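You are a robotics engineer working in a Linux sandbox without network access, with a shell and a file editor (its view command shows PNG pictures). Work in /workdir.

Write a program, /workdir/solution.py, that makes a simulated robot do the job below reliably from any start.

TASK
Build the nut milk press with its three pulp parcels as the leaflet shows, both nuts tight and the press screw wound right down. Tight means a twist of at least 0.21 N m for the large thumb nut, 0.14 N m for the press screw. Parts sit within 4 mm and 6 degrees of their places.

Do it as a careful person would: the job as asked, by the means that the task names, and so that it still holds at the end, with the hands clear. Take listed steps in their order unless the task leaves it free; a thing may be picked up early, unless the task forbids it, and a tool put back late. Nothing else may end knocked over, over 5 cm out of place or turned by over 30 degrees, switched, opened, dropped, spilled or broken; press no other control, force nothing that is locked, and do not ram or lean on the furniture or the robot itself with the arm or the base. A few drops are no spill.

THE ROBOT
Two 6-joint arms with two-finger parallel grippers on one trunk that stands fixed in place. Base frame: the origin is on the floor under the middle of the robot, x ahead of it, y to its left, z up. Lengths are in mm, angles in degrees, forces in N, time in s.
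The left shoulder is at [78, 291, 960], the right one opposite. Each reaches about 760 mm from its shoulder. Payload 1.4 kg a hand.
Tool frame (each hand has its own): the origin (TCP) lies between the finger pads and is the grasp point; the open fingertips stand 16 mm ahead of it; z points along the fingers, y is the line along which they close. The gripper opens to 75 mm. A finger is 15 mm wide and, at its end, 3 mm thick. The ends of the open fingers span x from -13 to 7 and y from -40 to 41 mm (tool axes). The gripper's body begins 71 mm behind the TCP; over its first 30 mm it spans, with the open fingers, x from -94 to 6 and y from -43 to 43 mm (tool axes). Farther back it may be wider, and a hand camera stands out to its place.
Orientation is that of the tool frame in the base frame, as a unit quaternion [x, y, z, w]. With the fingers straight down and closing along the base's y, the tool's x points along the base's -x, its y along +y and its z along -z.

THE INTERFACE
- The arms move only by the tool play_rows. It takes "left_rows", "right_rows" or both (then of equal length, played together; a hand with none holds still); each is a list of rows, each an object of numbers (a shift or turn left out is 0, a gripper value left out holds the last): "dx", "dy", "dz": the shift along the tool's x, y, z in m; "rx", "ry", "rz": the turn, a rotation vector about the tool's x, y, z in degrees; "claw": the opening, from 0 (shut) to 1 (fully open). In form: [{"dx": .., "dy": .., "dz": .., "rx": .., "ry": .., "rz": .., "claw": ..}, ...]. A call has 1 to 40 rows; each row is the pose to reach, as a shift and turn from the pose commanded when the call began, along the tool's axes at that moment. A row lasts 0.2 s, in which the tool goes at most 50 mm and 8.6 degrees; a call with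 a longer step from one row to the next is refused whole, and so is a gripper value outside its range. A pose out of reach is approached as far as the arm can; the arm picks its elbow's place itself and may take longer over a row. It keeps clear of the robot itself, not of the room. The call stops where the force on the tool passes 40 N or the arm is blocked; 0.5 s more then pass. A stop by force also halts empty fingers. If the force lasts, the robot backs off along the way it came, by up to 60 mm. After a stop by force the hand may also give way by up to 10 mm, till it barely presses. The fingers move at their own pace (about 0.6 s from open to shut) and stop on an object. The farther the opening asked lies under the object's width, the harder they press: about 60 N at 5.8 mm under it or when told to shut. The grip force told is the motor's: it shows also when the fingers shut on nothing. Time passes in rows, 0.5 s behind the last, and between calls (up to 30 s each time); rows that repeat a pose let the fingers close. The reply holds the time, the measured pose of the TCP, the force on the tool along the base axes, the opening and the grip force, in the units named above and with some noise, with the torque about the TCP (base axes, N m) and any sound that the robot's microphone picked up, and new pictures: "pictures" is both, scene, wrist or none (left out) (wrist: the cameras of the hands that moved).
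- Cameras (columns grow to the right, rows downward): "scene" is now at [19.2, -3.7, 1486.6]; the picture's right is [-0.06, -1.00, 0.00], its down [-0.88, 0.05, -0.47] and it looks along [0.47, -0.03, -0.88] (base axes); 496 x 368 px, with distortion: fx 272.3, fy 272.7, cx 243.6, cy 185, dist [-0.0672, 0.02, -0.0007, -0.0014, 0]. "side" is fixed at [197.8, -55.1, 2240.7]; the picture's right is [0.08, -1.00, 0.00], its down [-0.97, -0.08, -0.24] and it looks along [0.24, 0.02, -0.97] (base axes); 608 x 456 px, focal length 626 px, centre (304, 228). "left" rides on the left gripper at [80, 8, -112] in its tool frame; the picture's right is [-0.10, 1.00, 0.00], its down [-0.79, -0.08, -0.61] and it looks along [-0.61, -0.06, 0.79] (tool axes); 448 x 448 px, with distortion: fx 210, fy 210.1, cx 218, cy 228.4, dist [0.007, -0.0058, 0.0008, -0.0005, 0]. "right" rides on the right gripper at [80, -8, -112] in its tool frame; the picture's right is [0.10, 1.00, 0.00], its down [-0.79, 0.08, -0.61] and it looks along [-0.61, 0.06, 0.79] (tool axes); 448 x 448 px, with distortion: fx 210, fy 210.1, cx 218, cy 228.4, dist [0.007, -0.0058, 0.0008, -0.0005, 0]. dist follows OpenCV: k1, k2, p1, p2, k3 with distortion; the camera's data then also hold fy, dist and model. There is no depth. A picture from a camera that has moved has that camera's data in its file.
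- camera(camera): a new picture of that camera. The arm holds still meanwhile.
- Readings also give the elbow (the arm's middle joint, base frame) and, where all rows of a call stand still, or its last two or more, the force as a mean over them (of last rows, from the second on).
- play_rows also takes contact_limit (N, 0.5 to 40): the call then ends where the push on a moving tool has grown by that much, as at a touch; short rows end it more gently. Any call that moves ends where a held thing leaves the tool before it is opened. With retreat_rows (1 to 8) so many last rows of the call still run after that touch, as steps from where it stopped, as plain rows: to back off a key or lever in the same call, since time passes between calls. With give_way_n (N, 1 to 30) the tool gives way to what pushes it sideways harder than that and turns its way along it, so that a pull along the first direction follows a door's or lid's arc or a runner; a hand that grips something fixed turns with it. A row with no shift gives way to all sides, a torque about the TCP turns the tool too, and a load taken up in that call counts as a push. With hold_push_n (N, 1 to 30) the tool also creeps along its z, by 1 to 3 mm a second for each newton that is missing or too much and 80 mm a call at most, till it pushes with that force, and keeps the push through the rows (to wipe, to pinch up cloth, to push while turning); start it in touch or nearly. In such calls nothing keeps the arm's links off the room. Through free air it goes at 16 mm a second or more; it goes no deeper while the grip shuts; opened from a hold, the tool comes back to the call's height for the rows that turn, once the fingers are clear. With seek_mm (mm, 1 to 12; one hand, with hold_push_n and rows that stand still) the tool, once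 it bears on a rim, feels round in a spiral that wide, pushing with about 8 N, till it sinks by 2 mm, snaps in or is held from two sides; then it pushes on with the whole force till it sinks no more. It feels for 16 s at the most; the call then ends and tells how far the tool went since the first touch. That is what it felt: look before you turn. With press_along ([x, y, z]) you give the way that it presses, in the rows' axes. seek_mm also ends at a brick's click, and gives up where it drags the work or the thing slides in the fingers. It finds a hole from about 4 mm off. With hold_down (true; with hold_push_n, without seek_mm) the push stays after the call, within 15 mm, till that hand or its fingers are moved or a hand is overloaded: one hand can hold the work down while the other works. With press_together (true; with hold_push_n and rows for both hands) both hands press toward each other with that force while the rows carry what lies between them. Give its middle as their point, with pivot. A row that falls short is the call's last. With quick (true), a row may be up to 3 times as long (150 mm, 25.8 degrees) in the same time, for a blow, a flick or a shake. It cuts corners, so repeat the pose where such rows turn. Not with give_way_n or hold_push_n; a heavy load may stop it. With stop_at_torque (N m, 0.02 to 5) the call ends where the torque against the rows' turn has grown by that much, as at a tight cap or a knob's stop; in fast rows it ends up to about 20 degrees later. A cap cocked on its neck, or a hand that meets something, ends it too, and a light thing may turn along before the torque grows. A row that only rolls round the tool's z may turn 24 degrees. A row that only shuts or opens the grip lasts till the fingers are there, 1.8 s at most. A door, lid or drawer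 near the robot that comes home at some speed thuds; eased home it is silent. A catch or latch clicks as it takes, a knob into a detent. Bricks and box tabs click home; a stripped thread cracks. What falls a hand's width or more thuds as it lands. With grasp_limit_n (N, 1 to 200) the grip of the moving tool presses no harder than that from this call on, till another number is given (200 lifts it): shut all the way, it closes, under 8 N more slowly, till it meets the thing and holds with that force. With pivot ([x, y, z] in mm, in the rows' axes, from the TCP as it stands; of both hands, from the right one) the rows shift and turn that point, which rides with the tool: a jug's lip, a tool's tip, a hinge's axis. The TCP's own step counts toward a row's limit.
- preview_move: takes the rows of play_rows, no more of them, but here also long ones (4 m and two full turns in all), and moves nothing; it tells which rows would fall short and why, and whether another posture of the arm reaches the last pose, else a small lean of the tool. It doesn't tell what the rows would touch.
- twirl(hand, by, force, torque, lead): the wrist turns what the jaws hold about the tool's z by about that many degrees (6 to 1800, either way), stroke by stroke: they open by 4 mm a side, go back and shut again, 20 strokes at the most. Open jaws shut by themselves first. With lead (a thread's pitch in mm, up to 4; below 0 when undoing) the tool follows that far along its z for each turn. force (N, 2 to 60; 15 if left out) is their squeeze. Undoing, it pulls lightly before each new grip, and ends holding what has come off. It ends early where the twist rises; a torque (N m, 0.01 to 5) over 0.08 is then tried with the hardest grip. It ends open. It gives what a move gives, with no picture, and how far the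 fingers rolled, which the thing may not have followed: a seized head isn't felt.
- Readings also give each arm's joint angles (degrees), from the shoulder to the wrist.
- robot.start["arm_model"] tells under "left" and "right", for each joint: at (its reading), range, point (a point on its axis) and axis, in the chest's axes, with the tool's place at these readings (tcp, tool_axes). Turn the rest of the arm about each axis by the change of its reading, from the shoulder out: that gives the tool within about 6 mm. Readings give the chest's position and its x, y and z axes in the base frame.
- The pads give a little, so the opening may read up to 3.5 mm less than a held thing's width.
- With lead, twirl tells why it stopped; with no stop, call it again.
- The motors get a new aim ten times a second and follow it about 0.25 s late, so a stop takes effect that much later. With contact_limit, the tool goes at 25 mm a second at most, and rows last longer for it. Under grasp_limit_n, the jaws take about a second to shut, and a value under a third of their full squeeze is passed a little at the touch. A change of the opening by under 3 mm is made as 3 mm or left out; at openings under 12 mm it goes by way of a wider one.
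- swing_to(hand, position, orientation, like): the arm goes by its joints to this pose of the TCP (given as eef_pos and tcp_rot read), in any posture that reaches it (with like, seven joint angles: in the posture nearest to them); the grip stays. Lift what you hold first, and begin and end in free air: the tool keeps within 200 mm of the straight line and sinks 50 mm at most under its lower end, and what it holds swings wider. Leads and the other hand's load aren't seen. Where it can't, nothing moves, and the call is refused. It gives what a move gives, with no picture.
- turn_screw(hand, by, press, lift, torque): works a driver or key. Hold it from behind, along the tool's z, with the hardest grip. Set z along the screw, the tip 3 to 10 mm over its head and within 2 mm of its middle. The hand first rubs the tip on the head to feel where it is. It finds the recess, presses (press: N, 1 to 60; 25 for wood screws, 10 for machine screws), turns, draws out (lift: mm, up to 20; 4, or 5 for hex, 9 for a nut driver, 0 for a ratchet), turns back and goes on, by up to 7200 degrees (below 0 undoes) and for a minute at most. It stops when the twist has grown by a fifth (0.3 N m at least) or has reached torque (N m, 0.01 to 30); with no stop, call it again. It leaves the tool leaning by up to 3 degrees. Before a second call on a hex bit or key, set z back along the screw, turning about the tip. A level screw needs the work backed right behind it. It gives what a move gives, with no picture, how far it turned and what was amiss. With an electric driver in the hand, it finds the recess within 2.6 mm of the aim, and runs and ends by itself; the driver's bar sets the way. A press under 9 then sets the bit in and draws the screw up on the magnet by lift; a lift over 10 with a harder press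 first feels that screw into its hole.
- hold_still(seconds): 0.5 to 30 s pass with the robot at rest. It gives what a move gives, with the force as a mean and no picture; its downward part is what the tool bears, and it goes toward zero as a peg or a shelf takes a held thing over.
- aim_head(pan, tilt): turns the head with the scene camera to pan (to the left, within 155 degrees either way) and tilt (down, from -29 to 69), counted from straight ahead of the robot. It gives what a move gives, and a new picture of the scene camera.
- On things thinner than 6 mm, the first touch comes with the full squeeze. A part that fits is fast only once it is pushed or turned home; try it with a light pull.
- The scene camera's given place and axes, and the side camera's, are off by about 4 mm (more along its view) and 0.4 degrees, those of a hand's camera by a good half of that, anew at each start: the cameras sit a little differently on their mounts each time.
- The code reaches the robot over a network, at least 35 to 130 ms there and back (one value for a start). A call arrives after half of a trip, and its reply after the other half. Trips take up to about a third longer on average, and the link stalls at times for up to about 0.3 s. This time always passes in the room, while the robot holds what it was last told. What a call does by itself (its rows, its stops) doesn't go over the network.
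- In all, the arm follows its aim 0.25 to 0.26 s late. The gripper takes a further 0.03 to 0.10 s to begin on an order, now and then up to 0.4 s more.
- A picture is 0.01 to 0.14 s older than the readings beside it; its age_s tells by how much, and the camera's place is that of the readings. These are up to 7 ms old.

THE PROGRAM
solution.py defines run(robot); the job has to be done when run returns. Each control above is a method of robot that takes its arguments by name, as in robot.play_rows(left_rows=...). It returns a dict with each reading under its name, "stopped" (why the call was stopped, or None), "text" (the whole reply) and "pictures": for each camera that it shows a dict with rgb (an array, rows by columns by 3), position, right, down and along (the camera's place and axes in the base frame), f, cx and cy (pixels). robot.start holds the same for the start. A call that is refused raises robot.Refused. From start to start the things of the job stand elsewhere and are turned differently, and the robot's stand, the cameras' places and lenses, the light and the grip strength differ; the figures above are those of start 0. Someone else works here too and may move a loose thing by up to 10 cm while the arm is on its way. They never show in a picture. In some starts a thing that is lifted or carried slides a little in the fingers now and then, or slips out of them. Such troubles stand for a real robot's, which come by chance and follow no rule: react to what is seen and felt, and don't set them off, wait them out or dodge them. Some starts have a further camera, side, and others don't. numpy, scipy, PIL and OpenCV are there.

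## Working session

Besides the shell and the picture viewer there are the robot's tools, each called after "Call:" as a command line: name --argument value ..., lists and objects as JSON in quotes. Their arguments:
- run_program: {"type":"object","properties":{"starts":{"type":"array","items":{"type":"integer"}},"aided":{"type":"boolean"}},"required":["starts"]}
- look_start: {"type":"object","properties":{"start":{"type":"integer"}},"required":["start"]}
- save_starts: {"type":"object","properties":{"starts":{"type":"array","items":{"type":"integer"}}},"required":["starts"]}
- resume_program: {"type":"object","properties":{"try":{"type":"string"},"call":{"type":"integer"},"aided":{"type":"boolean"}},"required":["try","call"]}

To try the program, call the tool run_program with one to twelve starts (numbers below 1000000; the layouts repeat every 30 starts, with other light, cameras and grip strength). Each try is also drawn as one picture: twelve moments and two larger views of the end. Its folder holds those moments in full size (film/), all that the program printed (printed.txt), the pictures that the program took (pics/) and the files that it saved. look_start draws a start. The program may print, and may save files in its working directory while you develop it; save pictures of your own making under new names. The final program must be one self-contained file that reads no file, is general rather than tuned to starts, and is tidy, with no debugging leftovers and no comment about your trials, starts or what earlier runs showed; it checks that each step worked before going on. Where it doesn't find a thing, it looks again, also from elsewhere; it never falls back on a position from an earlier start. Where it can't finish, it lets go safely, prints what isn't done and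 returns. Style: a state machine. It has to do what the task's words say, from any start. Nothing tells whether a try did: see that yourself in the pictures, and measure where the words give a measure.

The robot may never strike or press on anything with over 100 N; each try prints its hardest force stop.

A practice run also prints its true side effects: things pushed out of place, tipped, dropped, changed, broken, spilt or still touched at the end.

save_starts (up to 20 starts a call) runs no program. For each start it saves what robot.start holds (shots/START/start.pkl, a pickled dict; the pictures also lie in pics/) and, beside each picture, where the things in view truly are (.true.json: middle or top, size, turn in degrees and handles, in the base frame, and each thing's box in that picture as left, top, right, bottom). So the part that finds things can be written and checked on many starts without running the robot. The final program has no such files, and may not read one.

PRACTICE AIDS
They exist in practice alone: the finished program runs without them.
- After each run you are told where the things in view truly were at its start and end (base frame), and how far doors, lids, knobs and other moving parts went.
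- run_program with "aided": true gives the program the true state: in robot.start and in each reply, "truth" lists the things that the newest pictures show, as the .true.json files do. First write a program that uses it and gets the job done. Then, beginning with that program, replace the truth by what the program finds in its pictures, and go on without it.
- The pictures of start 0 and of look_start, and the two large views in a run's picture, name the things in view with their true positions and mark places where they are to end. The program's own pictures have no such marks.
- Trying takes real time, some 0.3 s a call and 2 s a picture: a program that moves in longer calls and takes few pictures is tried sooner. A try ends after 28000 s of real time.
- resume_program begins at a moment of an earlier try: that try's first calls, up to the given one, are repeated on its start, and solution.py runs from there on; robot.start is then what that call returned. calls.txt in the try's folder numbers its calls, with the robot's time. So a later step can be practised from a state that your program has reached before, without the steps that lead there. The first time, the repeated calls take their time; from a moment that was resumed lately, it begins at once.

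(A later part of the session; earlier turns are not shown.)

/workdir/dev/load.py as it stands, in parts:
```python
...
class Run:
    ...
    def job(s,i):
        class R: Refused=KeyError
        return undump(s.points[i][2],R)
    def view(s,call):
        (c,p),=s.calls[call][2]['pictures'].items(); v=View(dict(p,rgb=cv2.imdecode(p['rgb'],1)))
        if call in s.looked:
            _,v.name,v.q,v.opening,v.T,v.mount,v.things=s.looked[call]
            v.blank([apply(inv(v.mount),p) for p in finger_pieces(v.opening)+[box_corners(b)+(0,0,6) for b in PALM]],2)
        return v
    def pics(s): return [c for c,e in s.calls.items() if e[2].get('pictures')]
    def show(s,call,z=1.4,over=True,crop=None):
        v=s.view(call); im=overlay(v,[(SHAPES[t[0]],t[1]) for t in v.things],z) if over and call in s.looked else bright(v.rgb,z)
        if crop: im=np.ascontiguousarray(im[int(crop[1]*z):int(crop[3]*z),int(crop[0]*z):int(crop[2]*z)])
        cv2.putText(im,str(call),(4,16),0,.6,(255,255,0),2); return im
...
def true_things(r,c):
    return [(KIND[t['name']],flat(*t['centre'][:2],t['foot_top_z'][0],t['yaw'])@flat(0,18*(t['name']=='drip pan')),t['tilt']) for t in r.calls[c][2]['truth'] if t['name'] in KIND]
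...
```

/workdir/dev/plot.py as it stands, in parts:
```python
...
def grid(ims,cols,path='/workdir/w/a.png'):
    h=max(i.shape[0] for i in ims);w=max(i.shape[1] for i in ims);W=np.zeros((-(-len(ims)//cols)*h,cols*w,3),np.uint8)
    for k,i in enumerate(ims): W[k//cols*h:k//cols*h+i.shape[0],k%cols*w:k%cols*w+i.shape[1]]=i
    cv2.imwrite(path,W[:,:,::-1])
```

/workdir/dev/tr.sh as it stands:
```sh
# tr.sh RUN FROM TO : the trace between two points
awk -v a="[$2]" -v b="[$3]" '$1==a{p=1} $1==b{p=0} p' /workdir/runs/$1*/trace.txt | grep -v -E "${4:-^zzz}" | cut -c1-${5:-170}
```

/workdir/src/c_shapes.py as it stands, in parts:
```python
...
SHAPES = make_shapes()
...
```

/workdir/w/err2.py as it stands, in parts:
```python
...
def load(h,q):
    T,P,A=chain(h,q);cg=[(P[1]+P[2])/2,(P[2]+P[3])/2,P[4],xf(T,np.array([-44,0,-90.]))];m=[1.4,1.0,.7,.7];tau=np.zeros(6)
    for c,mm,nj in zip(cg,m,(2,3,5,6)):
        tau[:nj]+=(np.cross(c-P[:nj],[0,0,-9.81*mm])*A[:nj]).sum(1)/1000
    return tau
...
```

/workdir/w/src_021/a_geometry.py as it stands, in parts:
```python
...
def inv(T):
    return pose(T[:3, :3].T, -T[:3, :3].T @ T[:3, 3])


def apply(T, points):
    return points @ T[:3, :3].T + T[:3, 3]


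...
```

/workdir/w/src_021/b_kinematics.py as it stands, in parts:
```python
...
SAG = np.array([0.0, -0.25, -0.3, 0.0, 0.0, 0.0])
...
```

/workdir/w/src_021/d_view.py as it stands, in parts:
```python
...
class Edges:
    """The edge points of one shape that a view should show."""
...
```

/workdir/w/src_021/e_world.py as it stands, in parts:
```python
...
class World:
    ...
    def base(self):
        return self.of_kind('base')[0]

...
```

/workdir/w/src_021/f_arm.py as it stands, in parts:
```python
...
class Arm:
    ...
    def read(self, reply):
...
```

```bash
cd /workdir && cat src/i_haul.py
```

```text
# ------------------------------------------------------------------ bringing the base and far parts within reach

# Here complex numbers stand for points on the table and for turns.
POSTS = np.array([-POST_X, POST_X]) + 1j * POST_Y
BASE_MIDDLE, BASE_GYRATION = 10j, 130.0


def planar(T):
    return complex(*T[:2, 3]), np.exp(1j * np.radians(yaw_of(T)))


def on_table(place, turn=1):
    return flat(place.real, place.imag, TABLE, np.angle(turn, deg=True))


def post_at(T, post):
    place, turn = planar(T)
    return place + turn * POSTS[post]


def slide(place, turn, pin, step, middle=BASE_MIDDLE, gyration=BASE_GYRATION):
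    """Where a thing gets to when its point pin is drawn by a short step."""
    lever = turn * (pin - middle)
    turned = turn * np.exp(1j * (np.conj(lever) * step).imag / (gyration ** 2 + np.abs(lever) ** 2))
    return place + step + (turn - turned) * pin, turned


def dragged(T, pin, shift, *drag):
    """The poses that a thing goes through while its point pin is drawn straight by shift."""
    n, state, poses = int(abs(shift) / 15) + 1, planar(T), []
    for _ in range(n):
        state = slide(*state, pin, shift / n, *drag)
        poses.append(on_table(*state))
    return poses


def cells(points):
    return tuple(index.T for index in Chart.cell(np.stack([points.real, points.imag], -1)))


class Sweep:
    """Tells, by one bit for each, which other things a sliding thing comes within a margin of."""

    def __init__(self, world, thing, margin):
        self.outline = thing.shape.outline
        self.things = [other for other in world.known if other is not thing and other not in world.press]
        self.bits = np.zeros(Chart.CELLS, np.int32)
        place, turn = planar(thing.T)
        for i, other in enumerate(self.things):
            room = distances(~covered([other.shape.footprint(other.T)]))
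            self.bits |= (room < np.clip(room[cells(place + turn * self.outline)].min() - 4, -1, margin)) << i

    def cells(self, places, turns):
        return cells(places[:, None] + turns[:, None] * self.outline)

    def hits(self, cells):
        return np.bitwise_or.reduce(self.bits[cells], axis=1)

    def each(self, hits):
        return (hits[:, None] >> np.arange(len(self.things))) & 1

    def touched(self, poses):
        """The things that are met at these poses, each with the number of the first such pose."""
        hits = self.each(self.hits(self.cells(*np.array([planar(T) for T in poses]).T)))
        return dict(sorted(((thing, hit.argmax()) for thing, hit in zip(self.things, hits.T) if hit.any()), key=lambda item: item[1]))


class Site:
    """Plans how the left arm draws the base by its posts to where it can work on it."""
    POST, STEP = (a.ravel() for a in np.meshgrid([0, 1], np.r_[40 * 1j ** (np.arange(12) / 3), 18 * 1j ** (np.arange(6) / 1.5)]))

    def __init__(self, world, arm):
        self.world, self.root = world, complex(*arm.root[:2])
        self.sweep, self.wide = Sweep(world, world.base, 12), Sweep(world, world.base, 26)
        self.blocked = ~world.table & (Chart.GRID[:, 0] > 500).reshape(Chart.CELLS)
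        kinds = np.array([thing.kind for thing in self.sweep.things])
        self.holder, self.delicate = kinds == 'holder', (kinds == 'holder') | (kinds == 'screw')
        self.reach = max(r for r in range(300, 400, 2) if r == 300 or arm.solve(arm.station(r, 10, TABLE + STUD_Z + 25)) is not None)
        self.prices = np.array([2.5 if thing.kind == 'screw' else 0.5 + thing.shape.size[0] / 300
                                + max(0, abs(planar(thing.T)[0] - self.root) - 500) / 100 for thing in self.sweep.things])

    def last_cost(self, place, turn):
        """What speaks against leaving the base so: above all, the hand has to stand upright over both posts."""
        posts = np.array([place + turn * post - self.root for post in POSTS])
        skew = wrap(np.angle(turn / posts.mean(0), deg=True) - 90, 180)
        far, near = np.maximum(np.abs(posts).max(0) - self.reach + 14, 0), np.maximum(310 - np.abs(posts.mean(0)), 0)
        overhang = self.world.near_edge - (place[:, None] + turn[:, None] * self.sweep.outline).real.min(1)
        return ((far / 12) ** 2 + (near / 15) ** 2 + (skew / 14) ** 4 + (np.angle(place - self.root, deg=True) / 25) ** 2
                + np.maximum(overhang - 20, 0) / 40 + (self.brink(place, turn) / 10) ** 2)

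    def brink(self, place, turn):
        return np.maximum(self.world.near_edge + 65 - (place + turn * BASE_MIDDLE).real, 0)

    def advance(self, nodes, numbers):
        """The nodes that follow by one step."""
        old = np.repeat(nodes, len(self.POST))
        new, step = old.copy(), np.tile(self.STEP, len(nodes))
        new['post'], new['parent'] = np.tile(self.POST, len(nodes)), np.repeat(numbers, len(self.POST))
        new['place'], new['turn'] = place, turn = slide(old['place'], old['turn'], POSTS[new['post']], step)
        post, outline = place + turn * POSTS[new['post']], self.sweep.cells(place, turn)
        new['hits'] |= self.sweep.hits(outline)
        hit, reach = self.sweep.each(new['hits'] & ~old['hits']), np.abs(post - self.root)
        new['cost'] += (np.abs(step) / 150 + 0.03 + (new['post'] != old['post']) + 1.5 * np.abs(turn - old['turn']) + hit @ self.prices
                        + 0.4 * self.wide.each(self.wide.hits(outline)) @ self.delicate + np.maximum(reach - 620, 0) / 40)
        return new[(hit @ self.holder == 0) & (reach > 325 + 3 * np.maximum(np.angle(post - self.root, deg=True) - 24, 0))
                   & (post.imag < self.world.wall - 130) & ~self.blocked[outline].any(1)
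                   & (self.brink(place, turn) < np.maximum(20, self.brink(old['place'], old['turn'])))
                   & ((turn / planar(self.world.base.T)[1]).real > 0.3)]

    def plan(self, post=-1):
        """A* over the base's poses; gives the steps, each as the post drawn and the pose reached."""
        nodes = np.array([(*planar(self.world.base.T), post, 0, 0, -1)],
                         [('place', complex), ('turn', complex), ('post', int), ('hits', int), ('cost', float), ('parent', int)])
        waiting, seen = np.array([0]), np.full((80, 120, 64, 2), np.inf)
        best, best_cost = 0, self.last_cost(nodes['place'], nodes['turn'])[0]
        while len(waiting):
            bound = nodes['cost'][waiting] + np.maximum(np.abs(nodes['place'][waiting] - self.root) - 330, 0) / 100
            if bound.min() + 0.3 > best_cost:
                break
            now, waiting = waiting[bound < bound.min() + 0.3], waiting[bound >= bound.min() + 0.3]
            new = self.advance(nodes[now], now)
            new = new[np.argsort(new['cost'])]
            keys = np.ravel_multi_index(np.int32([new['place'].real / 16, new['place'].imag / 16 + 60, np.angle(new['turn']) * 10 + 32,
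                                                  new['post']]), seen.shape, mode='clip')
            keys, first = np.unique(keys, return_index=True)
            better = new['cost'][first] < seen.flat[keys] - 0.3
            new = new[first[better]]
            seen.flat[keys[better]] = new['cost']
            total = new['cost'] + self.last_cost(new['place'], new['turn'])
            if len(new) and total.min() < best_cost:
                best, best_cost = len(nodes) + total.argmin(), total.min()
            nodes, waiting = np.concatenate([nodes, new]), np.r_[waiting, len(nodes) + np.arange(len(new))]
        if self.last_cost(nodes['place'][[best]], nodes['turn'][[best]]) > 20:
            raise Trouble('no way to bring the base within reach')
        steps = []
        while best:
            steps.insert(0, (nodes['post'][best], on_table(nodes['place'][best], nodes['turn'][best])))
            best = nodes['parent'][best]
        return steps

    def in_the_way(self, steps):
        return self.sweep.touched([T for _, T in steps])

    def clear_part(self, steps, tolerated):
        """The steps up to the first that meets a thing which isn't tolerated."""
        return steps and steps[:min([n for thing, n in self.in_the_way(steps).items() if thing not in tolerated], default=None)]


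def first_leg(steps):
    """The poses up to the first change of post."""
    return [T for _, T in takewhile(lambda step: step[0] == steps[0][0], steps)]


def post_grip(arm, point, height, tilt):
    return tool((point.real, point.imag, TABLE + height), bearing((point.real, point.imag) - arm.root[:2]), tilt)


def choose_post_grip(world, arm, post, poses):
    """The height and tilt at which the arm can hold the post through the most of these poses of the base."""
    scenes = [(post_at(T, post), Obstacles(world, world.press, [(world.base.shape, T)])) for T in [world.base.T] + poses]
    found = []
    for height in (85, 95, 110, 125):
        for tilt in range(45, 75, 5):
            postures = []
            for point, obstacles in scenes:
                q = arm.solve(post_grip(arm, point, height, tilt), 3)
                if q is None or not obstacles.allow(arm, q, 44, EASY):
                    break
                postures.append(q)
            if len(postures) > 1:
                found.append((max(map(strain, postures)) + height / 4 + abs(tilt - 58) / 5 - 20 * len(postures), height, tilt))
    if not found:
        raise Trouble('no grip on the post')
    return min(found)[1:]


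def takeable(arms, obstacles, kind, T):
    return any(options(arm, obstacles, GRASPS[kind], turns(kind, T), HOVER, most=1) for arm in arms)


def hook_points(shape, outward):
    """Where shut fingers can draw a part in: the point, how far their tips reach past it, and a cost."""
    found = [((-outward * inner + (0, 0, high)), min(4, inner / 3), 4) for _, _, inner, _, _, high in shape.tubes if inner and high < 20]
    if not shape.period:
        return found + [(outward * shape.size[0] / 2 + (0, 0, shape.size[2]), 6, 0)]
    (_, length), (_, width), (_, top) = shape.boxes[0]
    for x in np.linspace(-1, 1, 7) * (length - 14):
        found += [(np.array([x, np.sign(outward[1]) * y, top]), past, cost) for y, past, cost in ((width, 6, 0), (12 - width, 0, 30))]
    return found


def choose_hook(arm, obstacles, point, past):
    """A pose in which the side of the shut fingers lies on this point, their tips past it."""
    for tilt in range(30, 63, 2):
        for roll in (-90, 90, -60, 60):
            T = tool(point, bearing(point - arm.root), tilt, roll)
            T = T @ flat(3, (2.8 + past / 3) * np.sign(T[2, 1]), past - 14)
            q = arm.solve(T, 1)
            if q is not None and arm.solve(raised(T, 30)) is not None and obstacles.allow(arm, q, 0):
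                return T


def choose_drag(world, arms, thing):
    """How to draw a far part nearer: the arm, its pose, the shift, the part's poses on the way, and what they meet."""
    obstacles, sweep, found = Obstacles(world, [thing]), Sweep(world, thing, 6), []
    for arm in arms:
        outward = inv(thing.T)[:3, :3] @ rot('z', bearing(thing.T[:3, 3] - arm.root))[:, 0]
        for pin, past, price in hook_points(thing.shape, outward):
            point = apply(thing.T, pin)
            hook = choose_hook(arm, obstacles, point, past)
            for veer in (0, -20, 20, -40, 40) if hook is not None else ():
                for far in (50, 85, 120):
                    shift = rot('z', bearing(arm.root - point) + veer)[:, 0] * far
                    poses = [thing.T] + dragged(thing.T, complex(*pin[:2]), complex(*shift[:2]), 0, 0.3 * np.hypot(*thing.shape.size[:2]))
                    blocking, end = sweep.touched(poses), arm.solve(shifted(hook, shift))
                    if end is not None and obstacles.allow(arm, end, 0):
                        cost = price + (180 - tilt_of(hook)) / 4 + abs(veer) / 8 - far / 30 + 14 * len(blocking) + strain(arm.solve(hook)) / 4
                        found.append((cost, arm, hook, shift, poses, list(blocking)))
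    found = sorted(found, key=lambda each: each[0])[:30]
    return min(found, key=lambda each: each[0] - 10 * takeable(arms, obstacles, thing.kind, each[4][-1]))[1:] if found else None


def choose_move(world, arms, thing, wanted, kept=()):
    """The arm, grasp, start and free spot for moving a part to where the left arm has one of the wanted grasps."""
    kind, obstacles, found = thing.kind, Obstacles(world, [thing]), []
    places, room, spare = Floor(world, [thing], kept).spots(kind)
    for arm in [thing.arm] if thing.arm else arms:
        picks = {arm.grasp.as_held(thing): (0, None)} if thing.arm else options(arm, obstacles, GRASPS[kind], turns(kind, thing.T), HOVER)
        reach = [np.linalg.norm(places[:, :2, 3] - each.root[:2], axis=1) for each in (arms[0], arm)]
        price = (np.linalg.norm(places[:, :2, 3] - thing.place[:2, 3], axis=1) / 40
                 + (spare / 1.5 if kept and thing.shape.size[0] > 200 else np.maximum(0, 36 - room))
                 + np.maximum(0, reach[0] - 430) / 8 + np.maximum(0, 250 - reach[0]) / 4 + np.maximum(0, reach[1] - 480) / 12)
        for each, r in zip((arms[0], arm), reach) if thing.shape.period else ():
            price += np.maximum(0, r - 430) * np.abs(((places[:, :2, 3] - each.root[:2]) * places[:, :2, 1]).sum(1)) / r / 5
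        tried, feasible = [], 0
        for i in np.argsort(price) if picks else ():
            if any(np.all(np.less(gap(places[i], T), (28, 20))) for T in tried):
                continue
            tried.append(places[i])
            ends = turns(kind, places[i])
            puts = options(arm, obstacles, picks, ends, HOVER, most=2)
            if puts:
                later = options(arms[0], obstacles, wanted, ends, HOVER, most=1)
                grasp = min(puts, key=lambda grasp: puts[grasp][0] + picks[grasp][0])
                cost = price[i] + (puts[grasp][0] + picks[grasp][0]) / 3 + sum(wanted[each][0] + later[each][0] for each in later) / 2
                found.append((cost + 60 * (not later), arm, grasp, picks[grasp][1], puts[grasp][1]))
                feasible += bool(later)
            if feasible >= 10 or len(tried) >= 250:
                break
    return min(found, key=lambda each: each[0]) if found else None
```

```bash
cd /workdir && bash dev/tr.sh 021_start111 92 99 "trim" | head -24; grep -n -m1 -B22 -A6 "base is not where" runs/021_start111*/trace.txt | cut -c1-150; cat > dev/x.py <<'E'
exec(open('/workdir/dev/load.py').read())
r=Run('021_start111'); ims=[]
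for c in (996,1050,370):
    c=min([k for k in r.pics() if k in r.looked],key=lambda k:abs(k-c)); ims.append(r.show(c,1.1))
    print(c,[(k,T[:3,3].round(),t) for k,T,t in true_things(r,c) if k in('collar','base','pan')],[(t[0],t[1][:3,3].round(),t[2]) for t in r.looked[c][6] if t[0] in('collar','base')])
grid(ims,3)
E
python dev/x.py
```

```text
[92] check step 12 call 1045 t 1529 real 1907
   lies 0.82 0.70 [-0.8 -2.7 -1.1] 0.42
[93] advance step 12 call 1047 t 1529 real 1909
Step 13 done: collar
[94] fetch step 13 call 1047 t 1529 real 1909
   fetch collar best 0.68 plan 34.84
   shift collar right 22.21 tilt 38 0 0 [366.7 202. ] 60.01 [368.  70.] 45.00
   confirm collar 0 True 0.00
Trouble: the collar has been moved
[95] recover step 13 call 1050 t 1542 real 1921
[96] search step 13 call 1056 t 1554 real 1932
   missing []
[97] fetch step 13 call 1056 t 1554 real 1932
   fetch collar best 0.69 plan 34.85
   take tilt 38 0 0 [366.7 202. ] 60.01
   confirm collar 0 True 0.00
Trouble: the collar has been moved
[98] recover step 13 call 1058 t 1560 real 1940
145-     trim [8.9 3.7 4.2 6. ] 4.85
146-     trim [3.  1.8 2.2 2.4] 6.93
147-   at grasp [-2.2  4.2 -5.  -0.7 -0.1  0.3]
148-   closed 21.30 60.10
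149-     ~ 345 {'stopped in row 5 (left hand)': 'the held thing left the tool; the commanded pose is now the measured one'}
150-Trouble: the left arm was stopped: stopped in row 5 (left hand): the held thing left the tool; the commanded pose is now the measured one
151-[21] recover step 2 call 345 t 517 real 603
152-[22] search step 2 call 353 t 530 real 618
153-   missing []
154-[23] fetch step 2 call 353 t 530 real 618
155-   fetch pan best 0.36 plan 22.21
156-   take tilt 22 0 -67 [528.7  95.3] -16.13
157-   confirm pan 0.81 True 0.00
158-     trim [2.2] 2.17
159-     trim [1.9 4.1 2.5 1.9] 2.14
160-   at grasp [-0.2  1.9 -1.  -0.3 -0.1  0.1]
161-   closed 21.60 60.00
162-   lifted 0.83 [-0.  -2.3  1.4 -0.2  0.1 -0.1] z 32.63
163-[24] fit step 2 call 367 t 555 real 637
164-     poor base None
165-     poor base None
166-     poor base None
167:Trouble: the base is not where it was
168-[25] recover step 2 call 370 t 564 real 647
169-   shift pan left 85.27 tilt 22 0 -67 [406. 356.] 105.60 [536. 140.] -15.00
170-   put [-0.3 -0.4 -1.   0.   0.3  0.2]
171-[26] search step 2 call 387 t 603 real 699
172-   missing []
173-[27] fetch step 2 call 387 t 603 real 699
996 [('base', array([427., 364., 740.]), 0), ('pan', array([400., 356., 808.]), 0), ('collar', array([368., 207., 740.]), 0), ('collar', array([ 396., -231.,  740.]), 0)] [('base', array([425., 359., 740.]), np.float64(0.7712836079791031)), ('collar', array([367., 202., 740.]), None), ('collar', array([ 393., -237.,  740.]), None)]
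1050 [('base', array([427., 364., 740.]), 0), ('pan', array([400., 356., 808.]), 0), ('collar', array([368., 207., 740.]), 0), ('collar', array([427., 263., 932.]), 0)] [('base', array([425., 359., 740.]), np.float64(0.7770418416930664)), ('collar', array([367., 202., 740.]), None), ('collar', array([427., 259., 933.]), None)]
370 [('base', array([427., 364., 740.]), 0), ('pan', array([408., 359., 832.]), 5), ('collar', array([368., 207., 740.]), 0), ('collar', array([ 396., -231.,  740.]), 0)] [('base', array([426., 359., 740.]), None), ('collar', array([367., 204., 740.]), None), ('collar', array([ 393., -236.,  740.]), None)]
```

View /workdir/w/a.png

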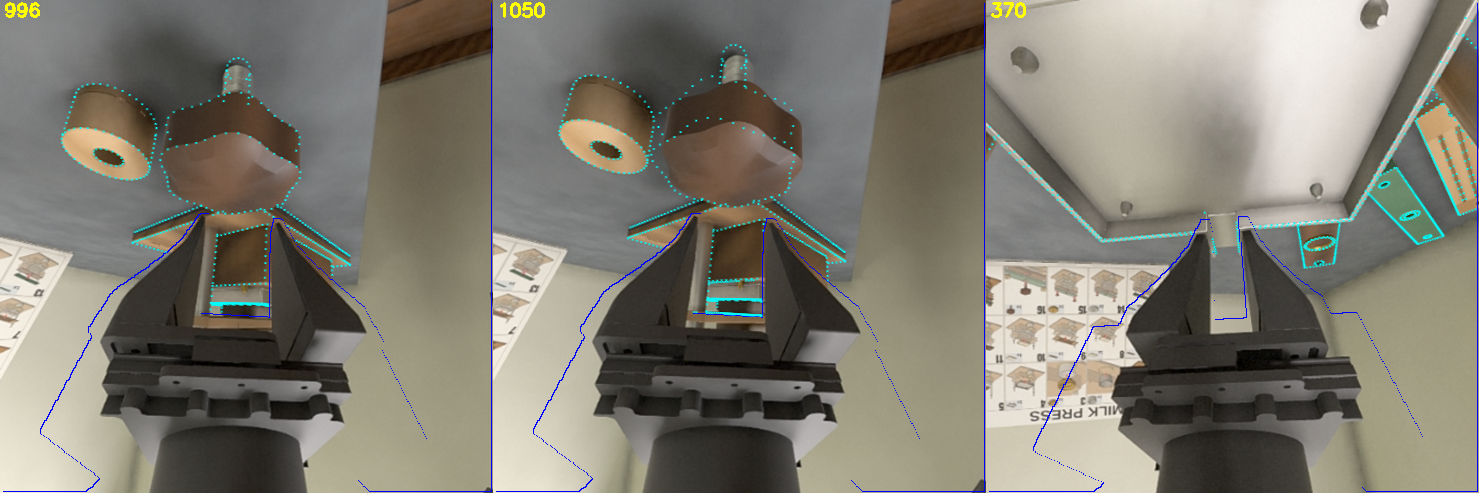

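```bash
cd /workdir && cat > dev/x.py <<'E'
exec(open('/workdir/dev/load.py').read())
ims=[]
for d in sorted(glob.glob('/workdir/runs/02[01]*')+glob.glob('/workdir/runs/01[78]*')):
    r=Run(d.split('/')[-1])
    for i,(c0,state,data) in enumerate(r.points):
        if state=='fit':
            J=r.job(i)
            if J.done>2: break
            if J.done==2:
                cs=[c for c in r.pics() if c>c0 and c in r.looked][:2]; rev=J.world.base.T[0,1]<0
                n=[]
                for c in cs:
                    v=r.view(c); th=v.things; b=[t for t in th if t[0]=='base'][0]
                    n.append((len(Edges(v,SHAPES['base'],b[1],[(SHAPES[t[0]],t[1]) for t in th])),round(b[2] or 0,2)))
                U=inv(J.left.grasp.T)
                print(d[-9:],'rev' if rev else '   ','tilt',J.left.grasp.tilt,'cam',apply(J.left.grasp.T,np.array([80,8,-112.])).round(),n)
                if rev and len(ims)<4: ims.append(r.show(cs[-1],.8))
grid(ims,4)
E
python dev/x.py
```

```text
7_start40 rev tilt 0 cam [  8.  14. 129.] [(128, np.float64(0.84)), (182, np.float64(0.85))]
7_start46     tilt 0 cam [  -8. -148.  129.] [(519, np.float64(0.81)), (516, np.float64(0.81))]
7_start46     tilt 0 cam [  -8. -148.  129.] [(547, np.float64(0.8)), (515, np.float64(0.81))]
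7_start46     tilt 0 cam [  -8. -148.  129.] [(512, np.float64(0.81)), (496, np.float64(0.82))]
7_start46     tilt 0 cam [  -8. -148.  129.] [(548, np.float64(0.8)), (519, np.float64(0.82))]
7_start63     tilt 0 cam [  -8. -148.  129.] [(560, np.float64(0.79)), (546, np.float64(0.81))]
8_start31     tilt 0 cam [-82.   8. 129.] [(357, np.float64(0.83)), (327, np.float64(0.84))]
8_start34     tilt 0 cam [-82.   8. 129.] [(451, np.float64(0.8)), (505, np.float64(0.8))]
8_start34     tilt 0 cam [-82.   8. 129.] [(521, np.float64(0.78)), (502, np.float64(0.79))]
_start100 rev tilt 0 cam [  8.  14. 129.] [(126, np.float64(0.82)), (158, np.float64(0.84))]
_start101     tilt 0 cam [  -8. -148.  129.] [(463, np.float64(0.82)), (466, np.float64(0.83))]
0_start90     tilt 8 cam [  -8. -165.  117.] [(533, np.float64(0.82)), (501, np.float64(0.82))]
0_start92     tilt 8 cam [  -8. -165.  117.] [(503, np.float64(0.83)), (475, np.float64(0.83))]
0_start93     tilt 0 cam [  -8. -148.  129.] [(500, np.float64(0.81)), (504, np.float64(0.81))]
0_start96     tilt 0 cam [  -8. -148.  129.] [(484, np.float64(0.81)), (471, np.float64(0.81))]
0_start96     tilt 0 cam [  -8. -148.  129.] [(471, np.float64(0.81)), (473, np.float64(0.81))]
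0_start97     tilt 0 cam [  -8. -148.  129.] [(475, np.float64(0.8)), (482, np.float64(0.8))]
_start102     tilt 0 cam [  -8. -148.  129.] [(490, np.float64(0.84)), (506, np.float64(0.84))]
_start103     tilt 0 cam [  -8. -148.  129.] [(503, np.float64(0.83)), (489, np.float64(0.82))]
_start105     tilt 15 cam [  -8. -178.  105.] [(599, np.float64(0.76)), (589, np.float64(0.77))]
_start106     tilt 0 cam [  -8. -148.  129.] [(521, np.float64(0.83)), (517, np.float64(0.82))]
_start108     tilt 0 cam [  -8. -148.  129.] [(491, np.float64(0.82)), (510, np.float64(0.82))]
_start109     tilt 0 cam [  -8. -148.  129.] [(486, np.float64(0.84)), (481, np.float64(0.84))]
_start111 rev tilt 22 cam [ 8. 55. 92.] [(18, 0), (0, 0)]
_start111 rev tilt 8 cam [  8.  31. 117.] [(57, np.float64(0.81)), (74, np.float64(0.8))]
_start112     tilt 0 cam [  -8. -148.  129.] [(500, np.float64(0.83)), (479, np.float64(0.84))]
_start113     tilt 0 cam [  -8. -148.  129.] [(492, np.float64(0.83)), (489, np.float64(0.83))]
```

View /workdir/w/a.png

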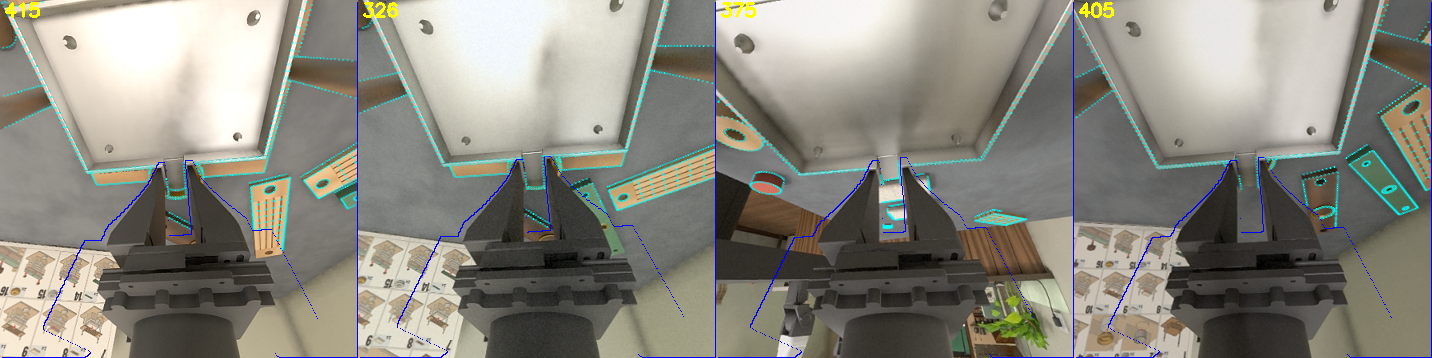

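```bash
cd /workdir && cat runs/021*/trace.txt | grep "trim \[" | awk '{v=$NF; n++; if(v>2.5)a++; if(v>4)b++} END{print n,a,b}'; cat > dev/x.py <<'E'
exec(open('/workdir/dev/load.py').read())
n=0
for st in range(102,114):
    r=Run(f'021_start{st}'); S=r.sent; cs=sorted(S); run=[]
    for c in cs+[10**6]:
        if c in S and S[c][5]=='pulse<trim': run.append(c); continue
        if len(run)>=4 and n<7 and run[0]-1 in S:
            moves=[np.linalg.norm(S[k][3][:3,3]-S[k-1][3][:3,3]) for k in run]
            if moves[-1]>3.5:
                n+=1; print(st,S[run[0]-1][0],S[run[0]-1][2].round(1))
                for k in run:
                    a=S[k][1]; mid=S[k-1][2]+SAG; print('   ',k,'want',(a[1]-mid).round(2),'pulse',(a[0]-mid).round(1),'got',(S[k][2]-S[k-1][2]).round(2))
        run=[]
E
python dev/x.py
```

```text
653 61 25
102 left [-46.8  65.2  48.   56.6  11.6 -44.1]
    688 want [ 0.22 -0.06  1.2  -0.3   0.18 -0.01] pulse [ 1.1 -3.2  2.5 -2.8  0.2 -0. ] got [ 0.46 -0.19  2.3  -1.31  0.09 -0.  ]
    689 want [-0.24  0.13 -1.1   1.01  0.05 -0.01] pulse [-1.1 -3.1 -2.5  3.5 -2.4 -0. ] got [ 0.    0.05 -0.51  0.32 -0.09  0.  ]
    690 want [-0.24  0.08 -0.59  0.69  0.18 -0.01] pulse [-1.1 -3.2 -2.3  3.3  0.2 -0. ] got [ 0.   -0.05 -0.4   0.57  0.   -0.  ]
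    691 want [-0.24  0.13 -0.19  0.12  0.18 -0.01] pulse [-1.1 -3.2 -2.1  2.6  0.2 -0. ] got [ 0.    0.05 -1.01  0.52 -0.    0.  ]
102 left [-16.   24.5 131.6  24.9   0.6 -12.2]
    902 want [-0.14  0.03 -0.28  0.39  0.19 -0.32] pulse [-1.  -3.2 -2.3  2.6  2.2 -2.2] got [-0.11 -0.99 -0.13  0.01  0.1  -0.5 ]
    903 want [-0.03  1.01 -0.15  0.38  0.08  0.18] pulse [-0.9  3.2  1.1  2.7  0.1  1.9] got [-0.01  1.09  0.41  0.08  0.    0.2 ]
    904 want [-0.02 -0.08 -0.56  0.31  0.08  0.02] pulse [-0.9 -3.1 -2.5  2.7  0.1  0. ] got [ 0.03 -0.51 -1.1   0.14  0.03  0.01]
    905 want [-0.05  0.43  0.54  0.17  0.08  0.02] pulse [-0.9  2.5  1.4 -2.   0.1  0. ] got [ 0.04  0.48  0.19 -0.1   0.   -0.01]
103 left [-53.7  36.9 100.4  40.2  -2.4   4.6]
    265 want [ 0.2   0.2   0.61 -0.54  0.03 -0.11] pulse [ 1.1  3.2  2.3 -3.8  0.  -1.2] got [ 0.25  1.    0.02 -0.79  0.1  -0.09]
    266 want [-0.05 -0.81  0.59  0.25 -0.09  0.07] pulse [-0.6 -2.9  2.4  2.  -2.3  0.1] got [ 0.   -0.09  0.31  0.1  -0.2  -0.  ]
    267 want [-0.05 -0.71  0.28  0.14  0.12  0.07] pulse [-0.7 -3.   2.3  2.1  2.1  0.1] got [-0.07 -0.48  0.76  0.06  0.11  0.  ]
    268 want [ 0.02 -0.23 -0.48  0.08  0.03  0.07] pulse [-0.6 -2.8 -2.1  2.2  0.   0.1] got [-0.01 -0.01 -0.83  0.16  0.   -0.  ]
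109 left [-47.1  53.   76.1  52.4   2.1  -5.2]
    360 want [ 0.    0.51  0.03  0.07 -0.08  0.05] pulse [-0.8  2.8  1.8  2.  -0.1  0. ] got [ 0.    0.56 -0.03  0.34  0.   -0.  ]
    361 want [ 0.   -0.05  0.06 -0.26 -0.08  0.05] pulse [-0.8 -2.5  1.8 -2.3 -0.1  0. ] got [ 0.   -0.06  0.04 -0.33  0.   -0.  ]
    362 want [ 0.    0.01  0.02  0.06 -0.08  0.05] pulse [-0.9 -2.6  1.8  1.8 -0.1  0. ] got [ 0.   -0.13  0.62  0.08  0.01  0.  ]
    363 want [ 0.    0.14 -0.6  -0.   -0.08  0.05] pulse [-0.9 -2.5 -2.1 -0.  -0.1  0. ] got [ 0.   -0.01 -0.81 -0.01  0.   -0.  ]
111 left [-31.1  65.8  50.6  59.2 -13.2  76.2]
    333 want [-0.12 -0.17 -0.9   0.52 -0.01 -0.26] pulse [-0.7 -2.9 -2.3  2.4 -0.  -1.7] got [ 0.02 -0.16 -0.82  0.55  0.   -0.09]
    334 want [-0.14 -0.01 -0.08 -0.03 -0.01 -0.17] pulse [-0.8 -2.9 -1.7 -2.3 -0.  -1.7] got [ 0.07 -0.03 -0.86 -0.14  0.   -0.01]
    335 want [-0.21  0.01  0.79  0.12 -0.01 -0.16] pulse [-1.  -3.   2.1  0.1 -0.  -1.9] got [ 0.    0.04  1.19  0.06  0.11 -0.09]
    336 want [-0.21 -0.03 -0.4   0.06 -0.17 -0.  ] pulse [-1.1 -3.1 -1.8 -2.2 -2.5 -0. ] got [-0.24 -0.13 -1.22 -0.21 -0.52 -0.1 ]
111 left [-31.2  66.1  51.2  57.2 -13.2  76. ]
    338 want [ 0.03  0.75 -0.28  0.12 -0.01 -0.  ] pulse [ 0.   2.8 -1.4  0.1 -0.  -0. ] got [ 0.    0.15  0.    0.03 -0.13 -0.01]
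    339 want [ 0.03  0.6  -0.28  0.07  0.06 -0.  ] pulse [ 0.   2.9 -1.6 -2.   2.2 -0. ] got [ 0.   -0.01 -0.06 -0.25  0.12 -0.11]
    340 want [ 0.03  0.62 -0.22  0.32 -0.01 -0.  ] pulse [ 0.   3.  -1.6  1.9 -0.  -0. ] got [ 0.    0.01 -0.05  0.04  0.    0.11]
    341 want [ 0.03  0.61 -0.17  0.28 -0.01 -0.  ] pulse [ 0.   3.2 -1.7  2.  -0.  -0. ] got [ 0.    0.22 -1.18  0.51  0.   -0.  ]
111 left [-58.6  69.   51.5  19.4   0.    2.1]
    1011 want [ 0.2   0.52  0.38 -0.46 -0.05  0.08] pulse [ 1.   2.9  1.6 -1.9 -2.4  0.1] got [ 0.04 -0.07  0.18 -0.59 -0.18  0.  ]
    1012 want [0.15 0.59 0.2  0.13 0.13 0.08] pulse [0.2 3.  1.5 3.  2.6 0.1] got [ 0.06  0.13 -0.69  0.9   0.39  0.1 ]
    1013 want [ 0.11  0.46  0.88 -0.77 -0.26  0.08] pulse [-0.8  3.   2.2 -2.3 -2.6  0.1] got [ 0.    0.42 -0.54 -0.05 -0.21 -0.1 ]
    1014 want [ 0.11  0.04  1.42 -0.73 -0.04  0.08] pulse [-0.8 -3.7  2.7 -2.5 -2.3  0.1] got [-0.08 -0.17  0.82 -0.29  0.    0.  ]
```

```bash
cd /workdir && cat > dev/x.py <<'E'
exec(open('/workdir/dev/load.py').read())
np.set_printoptions(precision=1)
for st,a,b in ((105,1686,1701),(108,1176,1184),(108,1258,1271)):
    r=Run(f'021_start{st}'); print(st)
    for c in range(a,b+1):
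        name,kw,rep,_=r.calls[c]
        if name=='play_rows': print(c,r.sent[c][5][:22].ljust(22),len(kw['left_rows']),r.sent[c][2][3:],rep['left_force'],rep['left_wrist_torque'][2],rep['left_opening'],rep['left_gripper_force'],(rep['stopped'] or '')[:60])
E
python dev/x.py; grep -B7 -A3 "jaws missed the nut" runs/021_start108*/trace.txt | cut -c1-170;  sed -n '/fit step 16/,$p' runs/021_start112*/trace.txt | grep -v -E "trim|^\[" | cut -c1-150 | head -50
```

```text
105
1686 follow<turn            31 [72.3 -0.1 83. ] [8.0, 1.6, 1.7] 0.14 29.2 14.5 
1687 relax<let_go           1 [72.2  0.1 82.9] [0.3, 1.2, -0.4] -0.22 29.2 14.3 
1688 grip<let_go            1 [72.2  0.3 81.9] [-0.4, 0.8, -0.6] -0.08 56.2 0.0 
1689 grip<let_go            1 [72.2  0.3 81.9] [0.1, 0.2, 0.3] -0.08 56.2 0.0 
1690 follow<turn            29 [ 72.3   0.1 -82.5] [7.3, -1.1, 1.1] -0.07 56.2 0.0 
1691 relax<sight_press      1 [ 72.3  -0.  -83.3] [4.6, -0.6, 3.1] -0.08 56.2 0.2 
1693 pulse<trim             2 [ 72.9  -0.3 -82. ] [1.9, -0.3, 0.4] -0.06 56.2 0.0 
1694 pulse<trim             2 [ 72.8  -0.2 -82. ] [1.8, 1.0, -0.2] -0.06 56.2 0.1 
1695 pulse<trim             2 [ 72.8  -0.2 -81.8] [2.1, 0.4, -0.5] -0.08 56.2 0.2 
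1696 pulse<trim             2 [ 73.2  -0.2 -82. ] [5.6, 0.6, 1.5] -0.05 56.2 0.1 
1697 relax<regrip           1 [ 73.2  -0.2 -82.7] [5.5, 0.3, 2.3] -0.07 56.2 0.1 
1698 grip<regrip            1 [ 72.3  -0.2 -83.3] [6.4, 0.5, 2.8] -0.05 29.1 14.3 
1699 grip<regrip            1 [ 72.3  -0.2 -83.3] [5.7, 0.3, 2.4] -0.09 29.1 14.3 
1700 follow<turn            31 [73.5  4.9 83.6] [-0.6, -0.6, -1.1] 0.03 0.0 12.0 stopped in row 31 (left hand): the held thing left the tool;
1701 relax<clear_hands      2 [73.5  5.  84.3] [-1.1, 1.2, 0.0] 0.05 0.0 11.8 
108
1176 pulse<trim             4 [77.6  1.1 -3.9] [-1.1, -0.3, -1.9] -0.08 56.0 0.1 
1177 pulse<trim             2 [76.9  1.1 -4.2] [-1.4, 0.4, -1.5] -0.05 56.0 0.1 
1178 relax<regrip           1 [76.8  1.1 -5.6] [-0.1, 0.5, -0.9] -0.05 56.0 0.1 
1179 grip<regrip            1 [76.8  1.1 -5.8] [1.0, 0.1, 0.3] -0.11 28.3 60.1 
1180 grip<regrip            1 [76.8  1.1 -5.8] [0.5, 0.7, 0.2] -0.11 28.3 60.5 
1181 follow<turn            35 [75.1  0.8 26.3] [6.7, 4.4, 1.5] 0.9 27.9 60.4 
1182 relax<tighten          3 [75.   0.6 25.9] [-3.7, -0.5, 0.6] -0.3 27.9 60.1 
1183 follow<turn            39 [72.5 -1.8 58.8] [-0.4, -0.2, -0.2] -0.09 0.0 45.7 stopped in row 31 (left hand): the held thing left the tool;
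1184 relax<clear_hands      2 [72.5 -1.8 58.8] [-3.3, -2.1, -1.2] -0.02 0.0 46.1 
108
1258 pulse<trim             2 [51.8  0.3 -1. ] [1.3, -1.5, 0.6] 0.01 52.1 0.1 
1259 pulse<trim             2 [51.5  0.3 -0.9] [-2.3, 1.6, -0.2] 0.09 52.1 0.0 
1260 pulse<trim             2 [51.4  0.2 -1. ] [-2.4, 3.2, 0.6] -0.01 52.1 0.0 
1261 follow<take            7 [49.4  0.2 -1.1] [-0.1, -0.9, 2.3] -0.05 52.1 0.1 
1262 pulse<trim             2 [49.   0.2 -1. ] [-4.4, 5.9, 0.1] 0.04 52.1 0.1 
1263 pulse<trim             2 [49.   0.2 -1. ] [-4.5, 5.0, 0.9] 0.04 52.1 0.1 
1264 pulse<trim             2 [48.8  0.2 -1. ] [-4.5, 5.3, 0.6] 0.05 52.1 0.0 
1265 pulse<trim             2 [49.1  0.2 -1.1] [-5.1, 5.9, 0.0] 0.0 52.1 0.0 
1266 relax<take             1 [49.8  0.2 -1. ] [-6.1, 7.3, 0.2] 0.05 52.1 0.1 
1267 grip<take              1 [49.9  0.3 -1. ] [-5.0, 5.3, 1.0] 0.02 0.0 0.1 
1268 grip<take              1 [49.9  0.3 -1. ] [-5.5, 5.8, 0.8] 0.02 0.0 0.0 
1269 grip<take              1 [49.9  0.3 -1. ] [-4.7, 6.9, 1.4] 0.05 52.1 0.0 
1270 grip<take              1 [49.9  0.3 -1. ] [-3.6, 5.6, 0.9] 0.04 52.1 0.0 
1271 relax<clear_hands      2 [50.7  0.3 -1. ] [-5.7, 5.7, 1.3] 0.06 52.1 0.0 
   fetch nut best 3.01 plan 3.11
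   take tilt 0 0 0 [297.5 -57.7] -60.04
   confirm nut 0.86 False 0.00
     trim [ 9.7 10.4 11.1 11.9] 12.13
     trim [10.4 11.6 11.6 12.2] 14.01
   at grasp [-11.6   5.   -6.1  -0.1  -1.4  -0.6]
   closed 0.00 0.00
Trouble: the jaws missed the nut
[109] recover step 15 call 1270 t 2060 real 2810
[110] search step 15 call 1276 t 2072 real 2820
   missing []
   hover 0.83 0.82 [-0.1  1.7  2.9  0.3  0.4  0.4]
     align [1.9 0.9 0.7 0.7 1.5 1.1 0.3]
   hover 0.83 0.82 [ 0.2  0.1  2.8 -0.1  0.5  0.6]
     align [0.4]
   lowered [-1.   0.8 -5.6  1.4  1.   0.5]
   seen 0.85 [-1.7  0.9 -5.1  1.1  1.1  0.6] proud -4.49
     ~ 1601 {'stopped in row 3 (left hand)': 'the torque grew by the amount asked; the commanded pose is now the measured one'}
     turned -88.83 -86.96 True lag [0. 0. 0. 0. 0. 0.] [-0.6, -0.3, -1.0] [-0.08, 0.05, -0.14] 46.80 27.80
     turned -87.13 -1.24 False lag [-0.8  0.8 -0.4  0.4 -0.8  2.5] [-8.6, -0.7, -2.9] [0.07, -0.04, 0.08] 68.90 0.00
   lies 0.84 0.80 [ 0.6  0.2 11.9]
     ~ 1615 {'stopped in row 12 (left hand)': 'the held thing left the tool; the commanded pose is now the measured one'}
Trouble: the left arm was stopped: stopped in row 12 (left hand): the held thing left the tool; the commanded pose is now the measured one
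   missing []
   lies 0.83 0.78 [ 0.8  0.4 12.6]
     turned -89.98 90.20 False lag [-0.3 -1.7  1.  -1.1 -0.1  1.4] [5.9, -0.1, 2.9] [0.09, -0.13, 0.1] 47.00 11.50
     turned 90.20 -89.59 False lag [ 0.5 -1.6  0.7 -1.1  0.8 -1.3] [6.0, 1.1, 1.8] [-0.07, 0.08, -0.07] 69.10 0.00
   lies 0.84 0.80 [ 0.9  0.3 11.3]
     turned -89.44 89.82 False lag [-0.3 -1.6  1.1 -1.1 -0.4  1.9] [5.5, -0.4, 2.3] [0.07, -0.2, 0.11] 47.00 11.10
     turned 89.72 -89.81 False lag [ 0.5 -1.8  0.9 -1.1  0.9 -1.1] [7.5, 1.9, 3.0] [-0.07, 0.06, -0.09] 69.10 0.20
   lies 0.84 0.77 [1.  0.4 9.7]
     turned -89.81 90.01 False lag [-0.4 -1.7  1.1 -1.1 -0.1  1.5] [4.7, -0.7, 2.0] [0.05, -0.23, 0.13] 47.00 11.30
     turned 90.01 -89.93 False lag [ 0.5 -1.7  0.8 -0.9  0.9 -1. ] [7.1, 2.1, 2.2] [-0.07, 0.05, -0.09] 69.10 0.10
   lies 0.85 0.80 [1.1 0.3 8.5]
     turned -89.88 90.03 False lag [-0.3 -1.6  1.  -1.   0.1  1.6] [7.7, -0.4, 2.8] [0.03, 0.1, 0.1] 47.00 11.10
     turned 90.25 -89.94 False lag [ 0.7 -1.8  0.8 -1.   0.8 -0.9] [6.2, 1.2, 2.8] [-0.13, 0.06, -0.06] 69.10 0.00
   lies 0.85 0.81 [0.6 0.2 6.7]
     turned -90.12 90.17 False lag [-0.4 -1.8  1.2 -1.2 -0.2  1.4] [6.2, -0.7, 2.8] [0.12, -0.22, 0.12] 47.00 11.70
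     turned 90.14 -89.90 False lag [ 0.6 -2.   1.3 -1.4  0.8 -0.9] [7.9, 0.4, 2.4] [-0.13, 0.06, -0.09] 69.10 0.00
   lies 0.84 0.80 [0.7 0.2 5.3]
     turned -89.92 90.24 False lag [-0.2 -1.5  0.9 -0.9  0.1  1.5] [6.5, 0.6, 2.9] [-0.02, 0.06, 0.1] 46.80 10.50
     turned 90.15 -89.93 False lag [ 0.5 -1.5  0.7 -0.9  0.8 -1. ] [7.4, 1.3, 2.4] [-0.08, 0.08, -0.09] 68.90 0.10
   lies 0.84 0.79 [0.8 0.3 3.9]
     turned -90.06 90.04 False lag [-0.4 -1.8  1.1 -1.   0.2  1.6] [5.3, -0.6, 2.6] [0.11, -0.26, 0.1] 47.00 10.70
     turned 90.02 -89.68 False lag [ 0.5 -1.6  0.7 -1.   0.9 -1.3] [7.0, 1.1, 1.5] [-0.11, 0.06, -0.05] 69.10 0.10
   lies 0.84 0.80 [0.8 0.1 2.4]
     ~ 1711 {'stopped in row 26 (left hand)': 'the torque grew by the amount asked; the commanded pose is now the measured one'}
     turned -89.51 76.07 True lag [0. 0. 0. 0. 0. 0.] [-3.1, 1.0, 0.2] [-0.01, 0.06, -0.19] 47.00 12.10
     turned 76.17 -1.00 False lag [ 0.7  1.1 -0.7  0.7  1.   0.2] [-4.8, -0.8, -2.2] [-0.07, -0.08, -0.08] 69.10 0.00
   lies 0.85 0.82 [ 0.7  0.3 -0.1]
     ~ 1725 {'stopped in row 11 (left hand)': 'the torque grew by the amount asked; the commanded pose is now the measured one'}
     turned -0.35 7.00 True lag [0. 0. 0. 0. 0. 0.] [0.3, -0.6, 0.5] [0.03, -0.01, 0.06] 46.30 57.80
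   lies 0.85 0.82 [ 0.4  0.1 -0.2]
Step 17 done: screw
The press is built.
```

```bash
cd /workdir && cat > dev/x.py <<'E'
exec(open('/workdir/dev/load.py').read())
r=Run('021_start108'); ps=[c for c in r.pics() if 1245<c<1300]; print(ps)
for c in range(1250,1258):
    name,kw,rep,_=r.calls[c]
    if name=='play_rows': print(c,r.sent[c][5][:22].ljust(22),len(kw['left_rows']),r.sent[c][1][-1].round(1),r.sent[c][2].round(1),rep['left_force'],rep['right_eef_pos'])
grid([cv2.resize(r.show(c,1.1),(480,440)) for c in ps[:3]],3)
print([(t[0],t[1][:3,3].round().tolist()) for t in r.looked[ps[0]][6] if not t[4]])
E
python dev/x.py; sed -n '/Trouble: the jaws missed the nut/,+12p' runs/021_start108*/trace.txt | cut -c1-140
```

```text
[1252, 1255, 1276, 1278, 1286, 1289, 1292, 1295, 1298]
Trouble: the jaws missed the nut
[109] recover step 15 call 1270 t 2060 real 2810
[110] search step 15 call 1276 t 2072 real 2820
   missing []
[111] fetch step 15 call 1276 t 2072 real 2820
   fetch nut best 3.00 plan 3.09
   take tilt 0 0 0 [297.7 -57.2] -60.04
   confirm nut 0.86 False 0.00
     trim [1.7] 1.71
     trim [1.] 0.99
   at grasp [-0.3  0.9 -0.3 -0.  -0.1 -0.1]
   closed 29.10 28.00
   lifted 0.84 [ 0.7 -0.1 -0.1 -0.1  0.1  0. ] z 34.59Traceback (most recent call last):
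  File "/workdir/dev/x.py", line 5, in <module>
    if name=='play_rows': print(c,r.sent[c][5][:22].ljust(22),len(kw['left_rows']),r.sent[c][1][-1].round(1),r.sent[c][2].round(1),rep['left_force'],rep['right_eef_pos'])
                                                                  ~~^^^^^^^^^^^^^
KeyError: 'left_rows'
```

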